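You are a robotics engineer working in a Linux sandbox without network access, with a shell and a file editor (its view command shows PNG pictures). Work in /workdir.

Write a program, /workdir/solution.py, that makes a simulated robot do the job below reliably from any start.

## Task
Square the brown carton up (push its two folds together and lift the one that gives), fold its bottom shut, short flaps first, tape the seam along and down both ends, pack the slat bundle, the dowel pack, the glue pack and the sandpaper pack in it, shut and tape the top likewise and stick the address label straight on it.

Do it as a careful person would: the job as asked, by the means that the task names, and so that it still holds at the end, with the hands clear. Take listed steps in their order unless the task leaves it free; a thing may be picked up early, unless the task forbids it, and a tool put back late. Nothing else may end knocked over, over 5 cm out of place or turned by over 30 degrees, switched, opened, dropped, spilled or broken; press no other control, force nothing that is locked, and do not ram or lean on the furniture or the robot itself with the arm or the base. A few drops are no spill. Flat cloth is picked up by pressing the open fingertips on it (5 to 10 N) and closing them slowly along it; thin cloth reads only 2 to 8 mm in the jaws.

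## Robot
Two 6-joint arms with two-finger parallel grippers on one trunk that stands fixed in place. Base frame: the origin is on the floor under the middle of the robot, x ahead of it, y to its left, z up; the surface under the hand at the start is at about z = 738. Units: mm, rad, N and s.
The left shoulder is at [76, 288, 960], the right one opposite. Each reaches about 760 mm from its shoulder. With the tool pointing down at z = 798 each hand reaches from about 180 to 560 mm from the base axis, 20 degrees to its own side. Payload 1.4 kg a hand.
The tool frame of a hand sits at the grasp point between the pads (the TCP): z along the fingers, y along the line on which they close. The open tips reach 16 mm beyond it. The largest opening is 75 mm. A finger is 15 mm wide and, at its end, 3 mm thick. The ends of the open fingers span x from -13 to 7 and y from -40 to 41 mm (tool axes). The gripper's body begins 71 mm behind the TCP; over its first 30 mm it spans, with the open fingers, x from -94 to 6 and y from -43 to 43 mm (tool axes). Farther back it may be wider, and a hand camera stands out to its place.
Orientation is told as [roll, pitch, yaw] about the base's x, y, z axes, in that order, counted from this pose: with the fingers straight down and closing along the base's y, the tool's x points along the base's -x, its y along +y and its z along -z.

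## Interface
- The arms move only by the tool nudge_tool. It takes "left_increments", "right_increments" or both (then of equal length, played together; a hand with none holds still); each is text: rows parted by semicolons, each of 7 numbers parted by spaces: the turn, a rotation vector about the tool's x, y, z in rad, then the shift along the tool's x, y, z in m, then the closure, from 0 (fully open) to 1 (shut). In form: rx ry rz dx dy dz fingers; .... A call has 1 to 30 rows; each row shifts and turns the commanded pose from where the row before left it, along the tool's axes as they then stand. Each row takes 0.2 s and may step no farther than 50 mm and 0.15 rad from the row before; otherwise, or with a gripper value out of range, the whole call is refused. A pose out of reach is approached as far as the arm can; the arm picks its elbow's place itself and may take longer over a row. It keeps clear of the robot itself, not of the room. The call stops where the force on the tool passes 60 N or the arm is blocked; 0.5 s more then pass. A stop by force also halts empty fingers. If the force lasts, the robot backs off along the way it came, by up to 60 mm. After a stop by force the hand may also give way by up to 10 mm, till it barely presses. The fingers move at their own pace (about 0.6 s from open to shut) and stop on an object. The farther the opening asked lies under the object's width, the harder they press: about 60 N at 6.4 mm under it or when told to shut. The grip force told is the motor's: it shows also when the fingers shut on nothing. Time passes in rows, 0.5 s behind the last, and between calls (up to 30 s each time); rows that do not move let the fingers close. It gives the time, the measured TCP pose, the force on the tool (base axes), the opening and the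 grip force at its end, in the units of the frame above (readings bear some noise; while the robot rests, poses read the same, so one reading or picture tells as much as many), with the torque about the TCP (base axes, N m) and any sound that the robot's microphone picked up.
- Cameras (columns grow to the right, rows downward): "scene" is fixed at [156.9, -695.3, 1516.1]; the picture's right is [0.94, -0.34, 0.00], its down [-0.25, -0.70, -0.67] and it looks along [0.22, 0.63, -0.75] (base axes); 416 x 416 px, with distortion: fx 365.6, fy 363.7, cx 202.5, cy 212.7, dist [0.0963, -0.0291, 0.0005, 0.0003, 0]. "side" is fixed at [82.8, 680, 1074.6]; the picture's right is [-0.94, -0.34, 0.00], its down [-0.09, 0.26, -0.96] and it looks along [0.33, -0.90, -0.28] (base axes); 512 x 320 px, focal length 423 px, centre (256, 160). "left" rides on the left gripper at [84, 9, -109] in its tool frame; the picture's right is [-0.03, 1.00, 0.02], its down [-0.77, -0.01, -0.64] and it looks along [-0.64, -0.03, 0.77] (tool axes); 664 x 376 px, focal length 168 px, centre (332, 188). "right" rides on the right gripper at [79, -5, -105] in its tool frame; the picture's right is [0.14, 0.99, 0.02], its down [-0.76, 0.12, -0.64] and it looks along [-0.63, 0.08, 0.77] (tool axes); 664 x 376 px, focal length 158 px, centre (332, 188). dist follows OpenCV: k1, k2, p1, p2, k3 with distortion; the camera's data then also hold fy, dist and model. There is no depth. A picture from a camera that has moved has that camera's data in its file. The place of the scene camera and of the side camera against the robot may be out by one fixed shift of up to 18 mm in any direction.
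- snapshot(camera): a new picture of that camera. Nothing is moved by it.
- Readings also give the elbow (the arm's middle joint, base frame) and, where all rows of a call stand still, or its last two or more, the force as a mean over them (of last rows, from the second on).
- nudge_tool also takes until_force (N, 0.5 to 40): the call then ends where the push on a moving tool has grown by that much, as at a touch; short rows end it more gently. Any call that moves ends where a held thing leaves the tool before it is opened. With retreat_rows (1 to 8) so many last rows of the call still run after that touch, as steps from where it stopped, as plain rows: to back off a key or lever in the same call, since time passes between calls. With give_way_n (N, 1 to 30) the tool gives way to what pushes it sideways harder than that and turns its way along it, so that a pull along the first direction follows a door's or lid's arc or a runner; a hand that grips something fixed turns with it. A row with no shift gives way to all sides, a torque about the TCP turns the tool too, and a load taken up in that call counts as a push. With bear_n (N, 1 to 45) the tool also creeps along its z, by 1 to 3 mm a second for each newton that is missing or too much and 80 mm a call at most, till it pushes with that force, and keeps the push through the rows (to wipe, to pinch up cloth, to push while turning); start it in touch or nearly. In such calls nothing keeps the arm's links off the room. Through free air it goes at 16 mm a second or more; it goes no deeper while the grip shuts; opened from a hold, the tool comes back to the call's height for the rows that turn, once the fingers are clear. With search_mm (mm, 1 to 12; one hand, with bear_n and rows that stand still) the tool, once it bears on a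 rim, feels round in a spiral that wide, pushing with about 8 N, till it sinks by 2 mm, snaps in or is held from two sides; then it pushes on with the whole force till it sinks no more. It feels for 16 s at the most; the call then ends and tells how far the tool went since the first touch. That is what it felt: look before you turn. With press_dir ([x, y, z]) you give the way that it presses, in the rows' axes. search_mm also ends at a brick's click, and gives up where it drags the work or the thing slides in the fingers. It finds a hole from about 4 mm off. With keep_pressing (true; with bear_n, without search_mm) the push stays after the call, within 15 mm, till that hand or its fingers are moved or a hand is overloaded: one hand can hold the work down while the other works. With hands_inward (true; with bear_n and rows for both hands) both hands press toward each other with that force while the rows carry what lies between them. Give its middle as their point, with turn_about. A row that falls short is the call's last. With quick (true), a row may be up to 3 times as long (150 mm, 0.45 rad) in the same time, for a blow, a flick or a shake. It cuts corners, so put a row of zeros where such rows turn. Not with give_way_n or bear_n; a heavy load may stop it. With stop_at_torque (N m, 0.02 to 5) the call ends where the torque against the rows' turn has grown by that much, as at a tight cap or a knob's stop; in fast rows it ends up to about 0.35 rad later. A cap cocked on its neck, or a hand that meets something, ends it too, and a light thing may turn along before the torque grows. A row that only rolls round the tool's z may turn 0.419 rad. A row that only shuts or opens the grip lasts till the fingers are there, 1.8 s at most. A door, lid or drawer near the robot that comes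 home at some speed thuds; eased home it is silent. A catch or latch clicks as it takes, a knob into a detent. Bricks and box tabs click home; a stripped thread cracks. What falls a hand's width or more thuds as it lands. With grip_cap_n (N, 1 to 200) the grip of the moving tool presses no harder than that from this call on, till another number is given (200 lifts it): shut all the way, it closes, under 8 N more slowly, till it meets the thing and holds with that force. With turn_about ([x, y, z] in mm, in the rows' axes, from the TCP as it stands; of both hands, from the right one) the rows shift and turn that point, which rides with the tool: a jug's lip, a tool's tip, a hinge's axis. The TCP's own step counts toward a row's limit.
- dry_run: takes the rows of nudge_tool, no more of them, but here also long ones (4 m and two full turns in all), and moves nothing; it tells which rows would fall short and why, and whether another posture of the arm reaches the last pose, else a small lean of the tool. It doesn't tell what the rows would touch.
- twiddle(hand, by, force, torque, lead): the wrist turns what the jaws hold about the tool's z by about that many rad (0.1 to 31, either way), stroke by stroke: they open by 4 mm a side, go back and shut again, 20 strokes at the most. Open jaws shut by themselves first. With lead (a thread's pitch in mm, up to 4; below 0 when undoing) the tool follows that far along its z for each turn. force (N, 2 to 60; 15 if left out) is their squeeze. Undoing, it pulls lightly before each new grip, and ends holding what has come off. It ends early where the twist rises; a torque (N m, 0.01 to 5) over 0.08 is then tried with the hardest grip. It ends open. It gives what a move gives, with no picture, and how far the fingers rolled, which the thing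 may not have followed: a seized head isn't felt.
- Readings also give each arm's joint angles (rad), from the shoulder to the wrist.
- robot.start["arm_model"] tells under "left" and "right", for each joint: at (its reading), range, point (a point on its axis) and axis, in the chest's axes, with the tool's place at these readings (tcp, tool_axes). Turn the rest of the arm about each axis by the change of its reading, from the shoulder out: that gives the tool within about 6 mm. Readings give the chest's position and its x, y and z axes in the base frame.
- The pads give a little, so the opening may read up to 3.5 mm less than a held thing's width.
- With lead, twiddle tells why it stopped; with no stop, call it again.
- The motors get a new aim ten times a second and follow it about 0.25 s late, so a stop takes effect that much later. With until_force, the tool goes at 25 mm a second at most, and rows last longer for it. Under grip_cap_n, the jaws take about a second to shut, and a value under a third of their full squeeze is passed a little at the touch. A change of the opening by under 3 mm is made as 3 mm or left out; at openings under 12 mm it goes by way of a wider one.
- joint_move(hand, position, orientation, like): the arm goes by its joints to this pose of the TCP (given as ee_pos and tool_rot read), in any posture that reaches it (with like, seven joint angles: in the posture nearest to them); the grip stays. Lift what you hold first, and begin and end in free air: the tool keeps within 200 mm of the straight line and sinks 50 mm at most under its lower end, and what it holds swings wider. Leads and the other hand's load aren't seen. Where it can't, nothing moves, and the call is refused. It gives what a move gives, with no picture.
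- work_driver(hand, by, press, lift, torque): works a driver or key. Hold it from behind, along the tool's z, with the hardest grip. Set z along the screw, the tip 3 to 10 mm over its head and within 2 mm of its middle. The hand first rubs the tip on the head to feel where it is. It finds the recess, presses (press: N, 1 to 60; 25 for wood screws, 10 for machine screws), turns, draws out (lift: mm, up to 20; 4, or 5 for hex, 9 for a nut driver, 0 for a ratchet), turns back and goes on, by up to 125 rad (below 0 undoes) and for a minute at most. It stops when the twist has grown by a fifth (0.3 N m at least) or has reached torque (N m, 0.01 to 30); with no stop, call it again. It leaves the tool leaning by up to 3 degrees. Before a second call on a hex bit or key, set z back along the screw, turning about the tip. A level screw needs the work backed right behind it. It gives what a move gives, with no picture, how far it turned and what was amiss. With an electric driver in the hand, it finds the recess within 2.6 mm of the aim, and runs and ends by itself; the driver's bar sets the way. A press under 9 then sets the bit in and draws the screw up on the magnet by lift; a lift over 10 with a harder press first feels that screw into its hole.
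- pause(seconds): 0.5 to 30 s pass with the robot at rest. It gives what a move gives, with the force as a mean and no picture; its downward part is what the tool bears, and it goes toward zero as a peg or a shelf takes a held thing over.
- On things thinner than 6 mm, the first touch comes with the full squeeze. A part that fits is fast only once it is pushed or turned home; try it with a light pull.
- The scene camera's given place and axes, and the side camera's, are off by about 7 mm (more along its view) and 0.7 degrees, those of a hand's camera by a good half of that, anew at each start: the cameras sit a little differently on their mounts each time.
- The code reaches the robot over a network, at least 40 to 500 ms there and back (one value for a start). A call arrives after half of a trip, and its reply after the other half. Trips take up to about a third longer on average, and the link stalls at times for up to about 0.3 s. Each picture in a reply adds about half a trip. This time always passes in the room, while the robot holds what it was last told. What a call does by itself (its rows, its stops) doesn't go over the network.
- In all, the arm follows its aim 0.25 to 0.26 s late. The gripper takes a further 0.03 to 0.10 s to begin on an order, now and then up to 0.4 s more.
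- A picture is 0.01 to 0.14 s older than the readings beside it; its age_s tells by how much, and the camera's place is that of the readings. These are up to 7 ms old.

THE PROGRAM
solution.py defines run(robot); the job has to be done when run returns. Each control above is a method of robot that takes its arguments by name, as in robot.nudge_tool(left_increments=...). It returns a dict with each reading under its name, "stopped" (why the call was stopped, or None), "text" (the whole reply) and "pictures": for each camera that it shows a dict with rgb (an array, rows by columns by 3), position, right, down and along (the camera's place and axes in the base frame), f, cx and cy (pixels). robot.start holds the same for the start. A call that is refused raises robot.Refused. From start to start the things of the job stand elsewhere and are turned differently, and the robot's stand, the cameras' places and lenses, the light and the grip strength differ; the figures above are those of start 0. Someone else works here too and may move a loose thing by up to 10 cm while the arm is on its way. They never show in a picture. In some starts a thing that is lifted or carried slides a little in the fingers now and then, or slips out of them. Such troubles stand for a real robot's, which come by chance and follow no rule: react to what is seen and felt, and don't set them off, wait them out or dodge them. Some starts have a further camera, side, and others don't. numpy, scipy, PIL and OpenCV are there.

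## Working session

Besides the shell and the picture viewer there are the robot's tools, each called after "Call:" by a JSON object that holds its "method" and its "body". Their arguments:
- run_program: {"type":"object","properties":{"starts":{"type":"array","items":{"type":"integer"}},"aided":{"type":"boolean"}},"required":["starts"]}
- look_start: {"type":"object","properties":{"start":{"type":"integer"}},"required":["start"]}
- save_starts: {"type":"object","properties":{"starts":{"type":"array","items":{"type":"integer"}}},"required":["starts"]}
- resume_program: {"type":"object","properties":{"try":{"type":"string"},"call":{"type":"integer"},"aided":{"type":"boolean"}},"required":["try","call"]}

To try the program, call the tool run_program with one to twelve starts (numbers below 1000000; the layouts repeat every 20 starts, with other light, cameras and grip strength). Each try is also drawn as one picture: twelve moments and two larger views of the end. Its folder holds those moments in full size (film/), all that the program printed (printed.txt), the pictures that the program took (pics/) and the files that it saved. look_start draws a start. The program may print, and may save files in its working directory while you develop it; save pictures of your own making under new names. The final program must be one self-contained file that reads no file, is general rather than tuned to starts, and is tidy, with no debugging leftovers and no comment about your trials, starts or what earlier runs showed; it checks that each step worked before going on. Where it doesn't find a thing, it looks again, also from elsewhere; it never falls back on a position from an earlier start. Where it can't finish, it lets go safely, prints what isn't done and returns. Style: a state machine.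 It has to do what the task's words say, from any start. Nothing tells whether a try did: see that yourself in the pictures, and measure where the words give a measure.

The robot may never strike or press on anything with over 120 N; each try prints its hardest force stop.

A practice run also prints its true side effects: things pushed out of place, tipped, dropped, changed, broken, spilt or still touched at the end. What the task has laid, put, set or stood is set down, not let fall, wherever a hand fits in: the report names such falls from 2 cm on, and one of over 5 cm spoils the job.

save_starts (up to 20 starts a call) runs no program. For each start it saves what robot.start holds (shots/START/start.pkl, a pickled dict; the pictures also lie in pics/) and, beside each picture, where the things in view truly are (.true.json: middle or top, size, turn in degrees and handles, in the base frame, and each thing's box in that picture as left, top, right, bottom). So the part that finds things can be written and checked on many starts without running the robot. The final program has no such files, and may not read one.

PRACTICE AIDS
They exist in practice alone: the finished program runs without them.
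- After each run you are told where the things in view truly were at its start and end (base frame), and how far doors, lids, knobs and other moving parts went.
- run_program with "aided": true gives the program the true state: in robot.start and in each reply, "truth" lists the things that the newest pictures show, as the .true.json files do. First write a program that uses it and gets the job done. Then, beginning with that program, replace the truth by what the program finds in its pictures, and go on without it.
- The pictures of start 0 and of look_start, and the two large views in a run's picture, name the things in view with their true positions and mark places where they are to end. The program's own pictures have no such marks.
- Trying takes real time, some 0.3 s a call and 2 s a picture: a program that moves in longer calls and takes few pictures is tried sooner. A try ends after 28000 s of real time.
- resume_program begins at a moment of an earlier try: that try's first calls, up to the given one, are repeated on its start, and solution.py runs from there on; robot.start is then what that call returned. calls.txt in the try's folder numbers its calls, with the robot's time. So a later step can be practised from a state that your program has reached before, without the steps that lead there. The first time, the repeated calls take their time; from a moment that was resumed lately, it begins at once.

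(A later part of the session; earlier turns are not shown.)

```bash
cd /workdir/dev; cat body.py plan.py
```

```text
# ---------------------------------------------------------------- the robot's shape
def _rod(a, b, r0, r1, n):
    return [[*(np.array(a) + (np.array(b) - a) * s), r0 + (r1 - r0) * s] for s in np.linspace(0, 1, n)]


# Balls (x, y, z, radius) in tool axes.
FINGER_BALLS = np.array([[-3, 0, 10, 6], [-5, 0, -4, 9], [-6, 0, -22, 12], [-28, 0, -24, 11], [-10, 0, -46, 17],
                         [-38, 0, -48, 16], [-62, 0, -56, 13]], float)
HAND_BALLS = np.array([[x, y, -86, 22] for x in (-12, -44, -76) for y in (-22, 22)]
                      + _rod((-44, 0, -115), (-44, 0, -175), 34, 38, 3)
                      + _rod((5, 0, -135), (55, 0, -128), 12, 12, 3) + [[84, 0, -114, 24]], float)
NO_BALLS = np.zeros((0, 4))
TRUNK = [(frame((45, 0, 426)), vec(122, 442, 426)), (frame((-40, 0, 1300)), vec(45, 45, 450))]


class Solid(NamedTuple):
    """A box that not even the fingertips may touch."""
    pose: np.ndarray
    half: np.ndarray


def arm_balls(hand, q, opening, carried=NO_BALLS):
    """Balls that cover an arm, for many postures at once: (postures, balls, 4)."""
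    q = np.atleast_2d(q)
    zero = np.zeros(len(q))
    out = np.stack([np.cos(q[:, 0]), np.sin(q[:, 0]), zero], 1)
    across = np.stack([-out[:, 1], out[:, 0], zero], 1)
    along = lambda lean: np.sin(lean)[:, None] * out + np.cos(lean)[:, None] * EZ
    shoulder = vec(60, -300, 960) + 20 * out
    elbow = shoulder + UPPER_ARM * along(q[:, 1])
    knee = elbow + 75 * along(q[:, 1] + q[:, 2] - 0.9)
    wrist = elbow + FOREARM * along(q[:, 1] + q[:, 2] - FOREARM_BEND)
    lean = q[:, 1:4].sum(1)
    link, x0 = along(lean), along(lean + math.pi / 2)
    c5, s5, c6, s6 = (f(q[:, j:j + 1]) for j in (4, 5) for f in (np.cos, np.sin))
    y0, z = s5 * across - c5 * link, c5 * across + s5 * link
    axes = np.stack([c6 * x0 + s6 * y0, c6 * y0 - s6 * x0, z], 1)
    finger = FINGER_BALLS + np.maximum(opening / 2 + 7 - FINGER_BALLS[:, 3:], 0) * (0, 1, 0, 0)
    local = np.vstack([carried, finger, finger * (1, -1, 1, 1), HAND_BALLS])
    places = [(wrist + WRIST_LINK * link)[:, None] + (local[:, :3] - WRIST_IN_TOOL) @ axes]
    radii = [local[:, 3]]
    for a, b, n, r in ((wrist + WRIST_LINK * link - 70 * x0, wrist, 2, 39), (wrist, knee, 5, 36), (elbow, shoulder, 6, 42)):
        places.append(a[:, None] + (b - a)[:, None] * np.linspace(0, 1, n)[None, :, None])
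        radii.append(np.full(n, float(r)))
    places = np.concatenate(places, 1) * (1, -SIDE[hand], 1)
    return np.concatenate([places, np.broadcast_to(np.concatenate(radii)[None, :, None], places.shape[:2] + (1,))], 2)


def gap_to_box(balls, pose, half):
    """Distance of each ball from a box; below 0 inside it."""
    d = np.abs(pose[:3, :3].T @ (balls[..., :3] - pose[:3, 3]).reshape(-1, 3).T) - half[:, None]
    return (np.sqrt((np.maximum(d, 0) ** 2).sum(0)) + np.minimum(d.max(0), 0)).reshape(balls.shape[:-1]) - balls[..., 3]


def gap_to_boxes(balls, boxes, plenty=80.0):
    """Least distance of the balls from the boxes, for each posture."""
    gap, lowest = np.full(len(balls), plenty), (balls[..., 2] - balls[..., 3]).min(0)
    low, high = (balls[..., :3] - balls[..., 3:]).min((0, 1)), (balls[..., :3] + balls[..., 3:]).max((0, 1))
    for pose, half in boxes:
        extent = np.abs(pose[:3, :3]) @ half + plenty
        if (low < pose[:3, 3] + extent).all() and (high > pose[:3, 3] - extent).all():
            gap = np.minimum(gap, gap_to_box(balls[:, lowest < pose[2, 3] + extent[2]], pose, half).min(1))
    return gap


def gap_between(a, b):
    """Least distance between two sets of balls, for each posture."""
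    squares = (a[..., :3] ** 2).sum(-1)[..., None] + (b[..., :3] ** 2).sum(-1)[:, None] - 2 * a[..., :3] @ b[..., :3].swapaxes(1, 2)
    return ((np.sqrt(np.abs(squares)) - b[:, None, :, 3]).min(2) - a[..., 3]).min(1)


def gap_to_self(hand, balls):
    """Least distance of an arm from the trunk, and of its hand from its own upper arm."""
    foot = np.broadcast_to(vec(60, 300 * SIDE[hand], 900, 55), (len(balls), 1, 4))
    return np.minimum(gap_between(balls[:, :-13], np.concatenate([balls[:, -6:], foot], 1)), gap_to_boxes(balls[:, :-3], TRUNK))


def find_path(start, goal, gap, margin):
    """Postures from start to goal that keep clear, by two trees that grow toward each other; None if there is none."""
    low, high = JOINT_LOW + (0, 0, 0.4, 0.03, 0.2, 0.03), JOINT_HIGH - (0, 0, 0.03, 0.03, 0.2, 0.03)
    ends = np.array([start, goal])
    end_gaps = np.minimum(gap(ends) - 3, margin)

    def free(a, b):
        q = np.linspace(a, b, int(np.abs(a - b).max() / 0.03) + 2)
        from_ends = np.abs(q[:, None] - ends).max(-1)
        return (gap(q) >= np.minimum(margin, (end_gaps + 70 * from_ends).min(1))).all()

    path = [start, goal] if free(start, goal) else None
    trees, rng = ([[start]], [[goal]]), np.random.default_rng(0)
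    for attempt in range(1500):
        if path:
            break
        tree, other = trees[attempt % 2], trees[1 - attempt % 2]
        q = np.clip(start + rng.random() * (goal - start) + rng.normal(size=6) * rng.uniform(0.1, 0.9), low, high)
        branch = min(tree, key=lambda b: np.abs(b[-1] - q).sum())
        q = branch[-1] + (q - branch[-1]) * min(1.0, 0.5 / np.abs(q - branch[-1]).max())
        if free(branch[-1], q):
            tree.append(branch + [q])
            meet = min(other, key=lambda b: np.abs(b[-1] - q).sum())
            if free(q, meet[-1]):
                path = (tree[-1] + meet[::-1])[::1 if attempt % 2 == 0 else -1]
    if path and len(path) > 2:
        path = [q for a, b in zip(path, path[1:]) for q in np.linspace(a, b, 4, endpoint=False)] + [goal]
        for _ in range(60):
            i, j = sorted(rng.choice(len(path), 2, replace=False))
            if free(path[i], path[j]):
                path[i:j + 1] = np.linspace(path[i], path[j], j - i + 1)
    return path


# ---------------------------------------------------------------- choosing how to hold the hands
TURNS = np.array([turn(EZ, heading) @ turn(EY, -rad(tilt)) @ DOWN @ turn(EZ, rad(roll)) for tilt in range(0, 100, 10)
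                  for heading in np.linspace(0, 2 * math.pi, max(1, int(30 * math.sin(rad(tilt)))), endpoint=False)
                  for roll in range(0, 360, 15)])
AMPLE, ENOUGH = 25.0, 8.0               # ratings: hundredths of a rad from the joints' limits, or mm of room


class Options(NamedTuple):
    """Ways for one hand to go through the stages of a move."""
    poses: np.ndarray                   # (ways, stages, 4, 4)
    opening: float = 0.0                # or one for each stage
    carried: np.ndarray = NO_BALLS
    touching: int = 2                   # so many of a finger's balls, from its tip on, may touch table and carton
    liking: np.ndarray = 0.0


def tips_at(points, turns, tip=TIP):
    """Tool poses that put the fingertips at each of the points, with each of the turns."""
    return frame(np.asarray(points, float) - (turns @ tip[..., None]).swapaxes(-1, -2), turns[..., None, :, :])


def rate(hand, options, scenes):
    """How much room each way leaves; scenes holds the boxes that stand about at each stage."""
    q, margin = joints_for(hand, options.poses)
    score = np.minimum(100 * margin.min(1), AMPLE)
    tips = [len(options.carried) + first + k for first in (0, len(FINGER_BALLS)) for k in range(options.touching)]
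    for stage, (boxes, opening) in enumerate(zip(scenes, np.broadcast_to(options.opening, len(scenes)))):
        alive = np.flatnonzero(score > 0)
        if len(alive):
            balls = arm_balls(hand, q[alive, stage], opening, options.carried)
            gap = np.minimum(gap_to_boxes(np.delete(balls, tips, 1), boxes, 10.0),
                             gap_to_boxes(balls, [box for box in boxes if isinstance(box, Solid)], 10.0))
            score[alive] = np.min([score[alive], gap_to_self(hand, balls) / 2 + 6, 2 * gap + ENOUGH], 0)
    return score + (score >= ENOUGH) * (3 * np.minimum(margin.min(1), 0.6) + options.liking - np.min(options.liking))


def sweep(hand, options, ways):
    """The arm's balls in these ways: (stages, ways, balls, 4)."""
    return np.array([arm_balls(hand, q, np.max(options.opening), options.carried)
                     for q in joints_for(hand, options.poses[ways])[0].swapaxes(0, 1)])


def choose(options, scenes):
    """The best way for each of one or two hands that work at once, and the rating of that choice."""
    scores = {h: rate(h, o, scenes) for h, o in options.items()}
    best = min(s.max() for s in scores.values()), {h: s.argmax() for h, s in scores.items()}
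    if len(options) == 1 or best[0] < ENOUGH:
        return best
    rng, found = np.random.default_rng(0), []
    ways = {h: np.argsort(-s - 12 * rng.random(len(s)) * (s >= ENOUGH))[:min(150, (s >= ENOUGH).sum())] for h, s in scores.items()}
    balls = {h: sweep(h, options[h], ways[h]) for h in HANDS}
    for attempt in range(4):
        now = {h: rng.integers(len(ways[h])) if attempt else scores[h][ways[h]].argmax() for h in HANDS}
        for h in (HANDS * 2)[attempt % 2:][:3]:
            other = OTHER[h]
            gap = np.min([gap_between(a, b[now[other], None]) for a, b in zip(balls[h], balls[other])], 0) - 10
            own, others = scores[h][ways[h]], scores[other][ways[other][now[other]]]
            least = np.minimum(gap, np.minimum(own, others))
            merit = np.minimum(least, AMPLE) + 0.05 * np.minimum(gap, 50) + 0.2 * (own + others)
            now[h] = merit.argmax()
        found.append((merit.max(), least[now[h]], {h: ways[h][now[h]] for h in HANDS}))
    return max(found, key=lambda f: f[0])[1:]


def viewpoints(target, distances, count=4000):
    """Tool poses from which the hand's camera sees a target past the fingers."""
    rng = np.random.default_rng(0)
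    spread = lambda low, high: np.radians(rng.uniform(low, high, count))
    return (frame(target) @ about(2, spread(0, 360)) @ about(1, spread(115, 160)) @ placed(0, 0, -rng.uniform(*distances, count))
            @ about(2, spread(0, 360)) @ about(0, spread(-24, -14)) @ about(1, spread(-28, 28)) @ inverse(CAMERA))
```

```bash
cd /workdir/dev; sed -n 1,340p job.py
```

```text
# ---------------------------------------------------------------- the job
SHORT, LONG = (0, 2), (1, 3)
END = {"right": 0, "left": 2}           # the carton's side that each hand works on
BROAD = {"right": 3, "left": 1}
FLAP_GRIPS = [pinches(reach - 20, FLAP - 14) for reach in REACH_OF_WALL[::-1]] * 2
BACKING = [(0, -14, gap, 0) for gap in (22, 0, 0, 0, 0, 30)]
TAPING_GRIP = frame((-45, -17.5, -4), turn(EY, rad(-10)) @ turn(EZ, math.pi) @ DOWN)
GRIPS_ON_HANDLE = [(x, -17.5, -3, pitch) for x, pitch in ((-115, -48), (-100, -32), (-85, -15), (-68, 0), (-66, 15), (-66, 30), (-66, 42))]
GRIPS_ON_ROLL = [(35, 9, 30, pitch) for pitch in range(-60, 61, 20)]
ROLLER = placed(140.5, -49.5, 0, rad(45))
# The roller's way, from the middle of the carton's top: along the seam, up, the gun's tilt, and its push along and up.
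UP_THE_WALL = [(165, -65, 45, 0, 0), (140, -65, 45, 0, 0), (137, -65, 45, -5, 0), (137, -32, 45, -5, 0), (137, -4, 45, -5, 0),
               (143, 8, 45, 0, 0), (140, 36, 45, 0, 0)]
ALONG_THE_TOP = [(106, 36, 40, 0, 0), (106, 11, 40, 0, 0), (106, 13, 40, 0, -4), (68, 13, 40, 0, -4), (25, 13, 40, 0, -4),
                 (-18, 13, 40, 0, -4), (-12, 50, 40, 0, 0)]
# The pads' way as the carton is turned over: out from its end, ahead of its middle and above the table.
TIPPING = [(30, -66, 149), (0, -66, 149), (0, -52, 237), (0, -48, 205), (0, -4, 173), (0, 0, 153), (30, 0, 153)]
LABEL_GRIPS = np.array([placed(-47, -aside * math.sin(slant), 0) @ about(1, rad(dip)) @ about(2, slant) @ frame((0, 0, 0), aim(EX, flip * EY))
                        @ placed(3, 0, -9) for slant in np.radians(range(-75, 76, 15)) for aside in (10, 26) for dip in (32, 25, 38) for flip in (1, -1)])
LABEL_SPOTS = np.array([placed(0, aside, 0, yaw) for aside in (42, -42) for yaw in (0, math.pi)])
HANGING_LABEL = vec(*[(x, y, z) for x, z in ((-5, -35), (10, -80)) for y in (-28, 0, 28)])
LAYING = placed(vec(66, 62, 45, 25, 10, 0), 0, vec(130, 100, 80, 58, 38, 19))
DABS = [(25, 0), (-10, 0), (-42, -22), (-42, 22), (0, 24), (42, 22), (42, -22), (0, -24)]
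MOST_SETBACKS, MOST_VISITS = 6, {"clear_space": 35, "stand_up": 60, "ready_gun": 35, "pack": 40, "recover": 70}


def stroke(angle, deepest, distance, force):
    """Steps that push a flap over and let it back: its angle, the fingertips' distance from its hinge and its face, and their push."""
    first, last = math.degrees(angle), 0.53 * deepest
    return [(first, 58, 22, 0), (first, 58, 0, 0), (first + 12, 60, 0, 0.6 * force), (deepest, distance, 0, force),
            (last, 54, 0, 0), (last, 54, 30, 0)]


def lower_pad(turns):
    return TIP - np.sign(turns[..., 2, 1, None]) * EY * WIDEST / 2


def top_of(carton):
    return carton.pose() @ placed(0, 0, TOP)


def gun_poses(carton, rows, grip=TAPING_GRIP):
    along, up, tilt = np.transpose(rows)[:3]
    return top_of(carton)[..., None, :, :] @ placed(along, 0, up) @ about(0, SQUARE) @ about(2, -np.radians(tilt)) @ inverse(ROLLER) @ grip


def gun_options(carton):
    poses = gun_poses(carton, UP_THE_WALL[::3] + ALONG_THE_TOP[2::3])
    return Options(poses.reshape(-1, *poses.shape[-3:]), 22, np.column_stack([apply(inverse(TAPING_GRIP), GUN_BALLS[:, :3]), GUN_BALLS[:, 3] - 6]))


def taping_options(carton):
    """The right hand's way with the gun, and how the open left one may hold both flaps down meanwhile."""
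    holds = np.array([placed(along, 0, 4, rad(heading)) @ about(1, rad(-tilt)) @ about(2, math.pi * flip) @ frame(-DOWN @ TIP, DOWN)
                      for along in (-72, -84, -96) for heading in (0, -15, 15, 30) for tilt in (0, 12, 24, 36) for flip in (0, 1)])
    return {"right": gun_options(carton),
            "left": Options(np.repeat((top_of(carton) @ holds)[:, None], 5, 1), WIDEST, liking=20 * np.abs(holds[:, 1, 1]) + holds[:, 0, 3] / 4)}


def gun_grips(side, rolls):
    """Grips from above for a gun that rests on this side, and how much each is liked. On its edge it can be taken by its roll too."""
    x, y, up, pitch, roll, flip = np.transpose([(*row, roll, flip) for row in GRIPS_ON_HANDLE + GRIPS_ON_ROLL * (side % 2)
                                                for roll in rolls for flip in (0, math.pi)])
    grips = placed(x, y, 0) @ about(0, np.radians(roll - 90 * side)) @ about(1, -np.radians(pitch)) @ placed(0, 0, up, flip) @ frame((0, 0, 0), DOWN)
    return grips, -np.abs(x + 40) / 4 - np.abs(pitch) / 10 - 0.7 * np.abs(roll)


def gun_core(gun):
    """The part of the gun's roll that a hand has to keep off, even while the fingers are about the roll."""
    return [(gun.pose @ placed(35, 9, 0), vec(40, 40, 14))]


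def squaring_poses(place):
    """The hands beside the folds of the flat carton, and the right one pushing it over."""
    lean = lambda tilt: place[..., :3, :3] @ aim((math.sin(rad(tilt)), 0, -math.cos(rad(tilt))), -EY)
    at = lambda x, z, tilt: frame((place @ (x, 0, z, 1))[..., :3] - lean(tilt) @ TIP, lean(tilt))
    return {"left": np.stack([at(-228, 45, 50), at(-228, 0, 50), at(-207, 0, 50)], -3),
            "right": np.stack([at(228, 45, -50), at(228, 0, -50), at(-25, 165, -50)], -3)}


def drawn_out(T):
    return shifted(T, T[..., :3, 2] * (-36, -36, 0))


def pinning_options(spot, holding):
    """The left fingertips pin the label while the right hand draws out from where it holds it; then they go all over it."""
    points = apply(spot, [(50, 0, 70), (25, 0, 0), (25, 0, 0), (-42, 22, 0), (-42, -22, 0)])
    return {"right": Options(np.array([[holding, holding, drawn_out(holding)] + [tool_pose("right", ASIDE)] * 2]), 12),
            "left": Options(tips_at(points, TURNS), liking=-10 * TURNS[:, 2, 2])}


class Job(Bench):
    """The states of the job. Each one looks at how things stand, does one step if that is needed, and names the next state."""

    def __init__(self, robot):
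        super().__init__(robot)
        self.views, self.places = [], {}
        self.strips, self.label_grip, self.label_spot, self.label_stuck = 0, None, None, False
        self.visits, self.setbacks, self.interrupted = Counter(), Counter(), None

    def end_in_work(self):
        return "top" if self.carton.other_flaps else "bottom"

    # ------------------------------------------------------------ getting ready
    def survey(self):
        arms = self.arms
        unknown = [(np.eye(4), vec(2000, 2000, 825)), (placed(1550, 0, 0), vec(1000, 2000, 1020))]
        for hand in sorted(HANDS, key=lambda h: -SIDE[h] * arms.tip(h)[1]):
            arms.travel(hand, tool_pose(hand, HOME), unknown)
            arms.grip(hand, 0)
        swing = -0.01 * len(self.views) * np.eye(6)[0]
        for q in SURVEY:
            paths = {h: arms.route(h, tool_pose(h, q + swing), unknown + [(placed(0, -1000 * SIDE[h], 0), vec(2000, 1000, 3000))], True) for h in HANDS}
            arms.move({h: path or arms.aimed[h] for h, path in paths.items()}, step=45)
            self.views += [arms.look(h) for h in HANDS]
        self.take_stock(self.views)
        self.views = []
        return self.choose_places

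    def choose_places(self):
        grid = lambda xs, ys, yaws: placed(*np.transpose(list(itertools.product(xs, ys, [self.floor], np.radians(yaws)))))
        packs, gun = [self.things[name] for name in PACKS], self.things["tape gun"]
        fixed = self.around(*packs)
        borne = lambda places, x, y: np.all([self.on_table((places @ (a, b, 0, 1))[:, :3]) for a in (-x, x) for b in (-y, y)], 0)

        def clear(places, x, y):
            rim = np.array([(a, b, 20, 1) for a in np.linspace(-x, x, 9) for b in np.linspace(-y, y, 5)])
            return np.min([gap_to_box((places @ rim.T).swapaxes(1, 2), *box).min(1) for box in fixed[1:]], 0)

        places = grid(range(320, 441, 20), range(-60, 141, 20), range(-100, -79, 5))
        score = np.min([rate(h, Options(poses), [fixed] * 3) for h, poses in squaring_poses(places).items()]
                       + [clear(places, 205, 136), 100 * borne(places, 240, 45)], 0)
        score -= [apart(T, placed(380, 0, self.floor, -SQUARE)) / 30 + apart(T, self.carton.place()) / 100 for T in places]
        self.places["flat"] = places[score.argmax()]
        places = grid(range(340, 441, 10), range(-80, 101, 10), range(-80, -54, 5))
        shut = Carton(0, 0, self.floor, 0, other_flaps=SQUARE)
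        taping = [rate("right", gun_options(shut.moved(places @ placed(along, aside, 0, aside / 150))), [self.around(*packs, gun)] * 5)
                  for along in (-15, 15) for aside in (-15, 15)]
        score = np.minimum(clear(places, 124, 89) / 3, AMPLE) + np.min(taping, 0).clip(max=12) + 100 * borne(places, 110, 75)
        self.places["work"] = places[np.argmax(score - [apart(T, placed(380, -10, self.floor, rad(-65))) / 8 for T in places])]
        self.places["facing"] = placed(*self.places["work"][:3, 3], rad(-88))
        return self.clear_space

    def work_zones(self):
        """Where nothing may lie while the carton is worked on."""
        zones = [(self.places["work"] @ about(2, yaw), vec(180, 125, 0)) for yaw in (0, SQUARE)]
        if self.carton.pitch and not self.carton.other_flaps:
            zones += [(self.places["flat"] @ placed(0, 15, 0), vec(345, 105, 0))] + [(blend(self.carton.place(), self.places["flat"], s), vec(210 + 15 * s, 140 + 15 * s, 0))
                                                                   for s in (0.3, 0.65, 1)]
        return zones

    def is_handy(self, pack, poses, rating=10):
        """Whether a hand can take the pack from straight above at these poses."""
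        grips = pack_grips(pack)[0][:2]
        options = Options(shifted(poses[:, None, None] @ grips[:, None], vec(0, 55)[:, None] * EZ).reshape(-1, 2, 4, 4), self.jaws_for(pack))
        return np.max([rate(h, options, [self.around(pack)] * 2).reshape(-1, 2) for h in HANDS], (0, 2)) > rating

    def shift_pack(self, pack):
        """Takes a pack to a handy place out of the way, or rakes it nearer; tells whether either could be done."""
        in_the_way = not self.is_free(pack, pack.pose, self.work_zones(), -30)
        return self.carry_aside(pack, in_the_way, 20, 540) or self.rake(pack, in_the_way) or self.carry_aside(pack, in_the_way, 6, 570)

    def carry_aside(self, pack, anywhere, margin, reach):
        zones, (grips, liking) = self.work_zones(), pack_grips(pack)
        goals = placed(*np.transpose(list(itertools.product(range(200, 660, 20), range(-640, 641, 20), [pack.pose[2, 3]],
                                                            np.radians(range(0, 180, 20))))))
        goals = goals[self.is_free(pack, goals, [(T, half + 8) for T, half in zones], margin) & (goals[:, 1, 3] * pack.pose[1, 3] > -20000)
                      & (np.hypot(goals[:, 0, 3] - 60, np.abs(goals[:, 1, 3]) - 300) < reach)]
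        if not len(goals):
            return False
        handy, roomy = self.is_handy(pack, goals, 22), self.is_free(pack, goals, [(T, half + 25) for T, half in zones], 32)
        offsets = (np.unique(goals[:, :3, 3], axis=0) - goals[:, None, :3, 3]) @ goals[:, :3, :2]
        share_of_room = (np.abs(offsets) < pack.half[:2] + 45).all(-1).mean(1)
        cost = (np.linalg.norm(goals[:, :2, 3] - pack.pose[:2, 3], axis=1) + np.hypot(goals[:, 0, 3] - 330, np.abs(goals[:, 1, 3]) - 420) / 2
                + 400 * ~handy + 200 * ~roomy + 600 * share_of_room)
        order = np.argsort(cost)
        order = order[handy[order] | anywhere]
        order = np.r_[order[:20], order[20::1 + len(order) // 80]]
        if not len(order):
            return False
        goals, cost = np.vstack([goals[order], goals[order] @ about(2, math.pi)]), np.tile(cost[order], 2)
        options, scenes = self.carry_options(pack, grips, liking - cost[:, None] / 40, goals, 55), [self.scene(pack)] * 4
        hand = self.handiest(options, scenes)
        if rate(hand, options[hand], scenes).max() < ENOUGH:
            return False
        goal, grip = divmod(self.plan({hand: options[hand]}, scenes, f"move the {pack.name}")[hand], len(grips))
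        self.pick(pack, hand, grips[grip], 55)
        self.go({hand: above(hand, goals[goal] @ grips[grip], 55)})
        self.put_down(hand, goals[goal])
        self.visits[pack.name] += 3
        self.check_on(pack, hand)
        return True

    def rake(self, pack, anywhere):
        hand = "left" if pack.pose[1, 3] > 0 else "right"
        inward = (vec(60, 300 * SIDE[hand], 0) - pack.pose[:3, 3]) * (1, 1, 0)
        steps = [turn(EZ, rad(angle)) @ unit(inward) * length for angle in range(-60, 61, 15) for length in range(40, 201, 20)]
        zones = () if anywhere else self.work_zones()
        steps = [s for s in steps if self.is_free(pack, shifted(pack.pose, np.linspace(s / 2, 1.1 * s, 5)), zones, 12).all()]
        if np.linalg.norm(inward) < 480 or not steps:
            return False
        goal = shifted(pack.pose, min(steps, key=lambda s: abs(np.linalg.norm(inward - s) - 440)))

        def check():
            self.check_on(pack, hand)
            return pack.pose

        axis = np.abs(inward @ pack.pose[:3, :2]).argmax()
        out = -np.sign(inward @ pack.pose[:3, axis]) * np.eye(3)[axis]
        contacts = {hand: (pack.half * out + (pack.half[2] - 16) * EZ, out)}
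        if choose(self.shove_options(pack.pose, goal, contacts, 0.45)[0], [self.scene(pack)] * 5)[0] < ENOUGH:
            return False
        self.shove(pack.pose, goal, contacts, 0.45, 0.0, lambda T: self.scene(pack), check)
        pack.pose = goal
        self.visits[pack.name] += 1
        self.examine(pack)
        return True

    def clear_space(self):
        """Takes the packs out of the carton's way, and brings in those that would be hard to reach past it."""
        zones = self.work_zones()
        packs = [self.things[name] for name in PACKS]
        laid_out = abs(self.carton.shear) < rad(75) or apart(self.carton.place(), self.places["flat"]) < 28
        in_the_way = [pack for pack in packs if self.visits[pack.name] < 10 and not self.is_free(pack, pack.pose, zones, -30)]
        far_off = [pack for pack in packs if laid_out and self.visits[pack.name] < 3 and not self.is_handy(pack, pack.pose[None])]
        if any(self.shift_pack(pack) for pack in in_the_way + far_off):
            return self.clear_space
        return self.square if laid_out else self.lay_out

    def lay_out(self):
        self.slide_carton(self.places["flat"])
        return self.clear_space

    # ------------------------------------------------------------ squaring and standing up
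    def square(self):
        if abs(self.carton.shear) < rad(25):
            return self.stand_up
        if self.carton.shear > rad(62):
            self.open_folds()
        self.push_over()
        self.inspect()
        return self.square

    def open_folds(self):
        """Pushes the two folds together, lifts the right one and raises its wall to past upright."""
        arms = self.arms
        poses = squaring_poses(self.carton.place())
        for hand in HANDS:
            arms.grip(hand, 0)
        self.go({h: poses[h][0] for h in HANDS})
        self.glance()
        place = self.carton.place()
        turns = {h: T[0, :3, :3] for h, T in squaring_poses(place).items()}
        beside = lambda h, out, up: self.touching(h, turns[h], apply(place, (-SIDE[h] * out, 0, up)))
        table = self.feel_table(lambda h, up: beside(h, 226, up))
        wanted = np.clip(table["right"], -2, 3) + (5, 4.2, 6)[int(self.setbacks["square"]) % 3]
        height = wanted + 1
        for _ in range(4):
            arms.move({"left": [beside("left", out, table["left"] - 2) for out in (220, 214, 197)],
                       "right": [beside("right", out, height + up) for out, up in ((224, 14), (214, 0), (197, 0))]}, step=5)
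            too_high = arms.tip("right")[2] - self.floor - wanted
            if abs(too_high) < 1.4:
                break
            height -= too_high
        left, right = (arms.tip(h) for h in HANDS)
        span = lambda: np.linalg.norm(arms.tip("right") - arms.tip("left"))
        flat_span, pivot = span(), right - 172 * place[:3, 0] - left

        def let_down(why):
            arms.move({"right": [beside("right", 205, 20), beside("right", 245, 10)]}, step=10)
            raise Trouble(why)

        def raise_to(angle, force):
            hinge = pivot + left + place[:3, 0] * ((arms.tip("left") - left) @ place[:3, 0])
            tip = hinge + 172 * place[:3, :3] @ (math.cos(rad(angle)), 0, math.sin(rad(angle)))
            arms.move({"right": self.touching("right", turns["right"], tip, force * unit(left - tip))}, step=7)
            if np.linalg.norm(arms.tip("left") - left) > 48 or arms.tip("left")[2] > left[2] + 6:
                let_down("the left fingers have slipped off the fold")
            if force >= 10 and arms.force("right") @ place[:3, 0] < 4:
                let_down("the right fingers have slipped off the fold")

        for angle, force in ((0, 5), (8, 7), (8, 12), (9, 16), (10, 20), (11, 24), (12, 28)):
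            raise_to(angle, force)
            if span() < flat_span - 6.5:
                break
        for angle, force in ((22, 10), (35, 6), (50, 4)):
            raise_to(angle, force)
        if span() > flat_span - 20:
            let_down("the fold hasn't given")
        self.carton = self.carton.moved(place @ placed(-87 + 56, 0, 0))._replace(shear=rad(40))
        for angle in (65, 80, 95, 110):
            raise_to(angle, 3)
        arms.wait(2)
        for angle in (95, 80, 65, 55):
            raise_to(angle, 0)
        self.carton = self.carton.moved(place @ placed(-87 + 55, 0, 0))._replace(shear=rad(39))
        arms.move({h: drawn_back(arms.aimed[h], 40) for h in HANDS})
        self.inspect()
        if self.carton.shear > rad(62):
            raise Trouble("the carton hasn't opened")

    def push_over(self):
        """Takes the lying carton's upper fold between open fingers, and holds it far past square so that it springs back to square."""
        arms = self.arms
        foot_of = lambda carton: carton.place() @ placed(122 - 87 * math.sin(carton.shear), 0, 3)
        tilted = lambda tilt: foot[:3, :3] @ aim((math.sin(rad(tilt)), 0, -math.cos(rad(tilt))), -EY)

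        def straddling(angle, force=0.0, out=0.0):
            fold = apply(foot @ about(1, -rad(angle)), (172, 0, -3))
            between_tips = foot[:3, :3] @ (out - 20 - 29 / math.tan(rad(max(angle, 55))), 0, out / 7 - 15)
            return self.touching("right", tilted(-35), fold + between_tips, -force * EZ)

        stopping = lambda out, up: self.touching("left", tilted(48), apply(foot, (-248 - out, 0, up)))
        foot, first = foot_of(self.carton), 90 - math.degrees(self.carton.shear)
        arms.grip("left", 0)
        arms.grip("right", 50)
        self.go({"right": drawn_back(straddling(first, out=22), 60), "left": stopping(20, 45)})
        self.glance()
        foot = foot_of(self.carton)
        arms.move({"left": [stopping(15, 4), stopping(0, -1)]}, step=15)
        arms.move({"right": [drawn_back(straddling(first, out=22), back) for back in (60, 0)]
                   + [straddling(angle) for angle in np.linspace(first, 116, 10)] + [straddling(116, 7)]}, step=15)
        arms.move({"left": [stopping(40, 15), stopping(130, 55)]}, step=20)
        arms.move({"right": [straddling(angle, 7) for angle in np.linspace(116, 137, 5)]})
        arms.wait(7)
        arms.move({"right": [straddling(angle) for angle in np.linspace(135, 80, 12)] + [drawn_back(straddling(80), 60)]})
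        self.carton = self.carton.moved(foot @ placed(-107, 0, 0))._replace(shear=rad(10))

    def stand_up(self):
        """Takes the carton by a long flap and stands it square at its place, with the end in work up."""
        goal, lying = self.places["work"], bool(self.carton.pitch)
        in_place = not lying and apart(self.carton.place(), goal) < 30
        if in_place and (abs(self.carton.shear) < rad(6.5) or self.visits["set square"] >= 8):
            return self.pack if self.end_in_work() == "top" else self.fold_short
        self.visits["set square"] += in_place
        if self.carton.is_shut():
            self.slide_carton(goal)
            return self.stand_up
```

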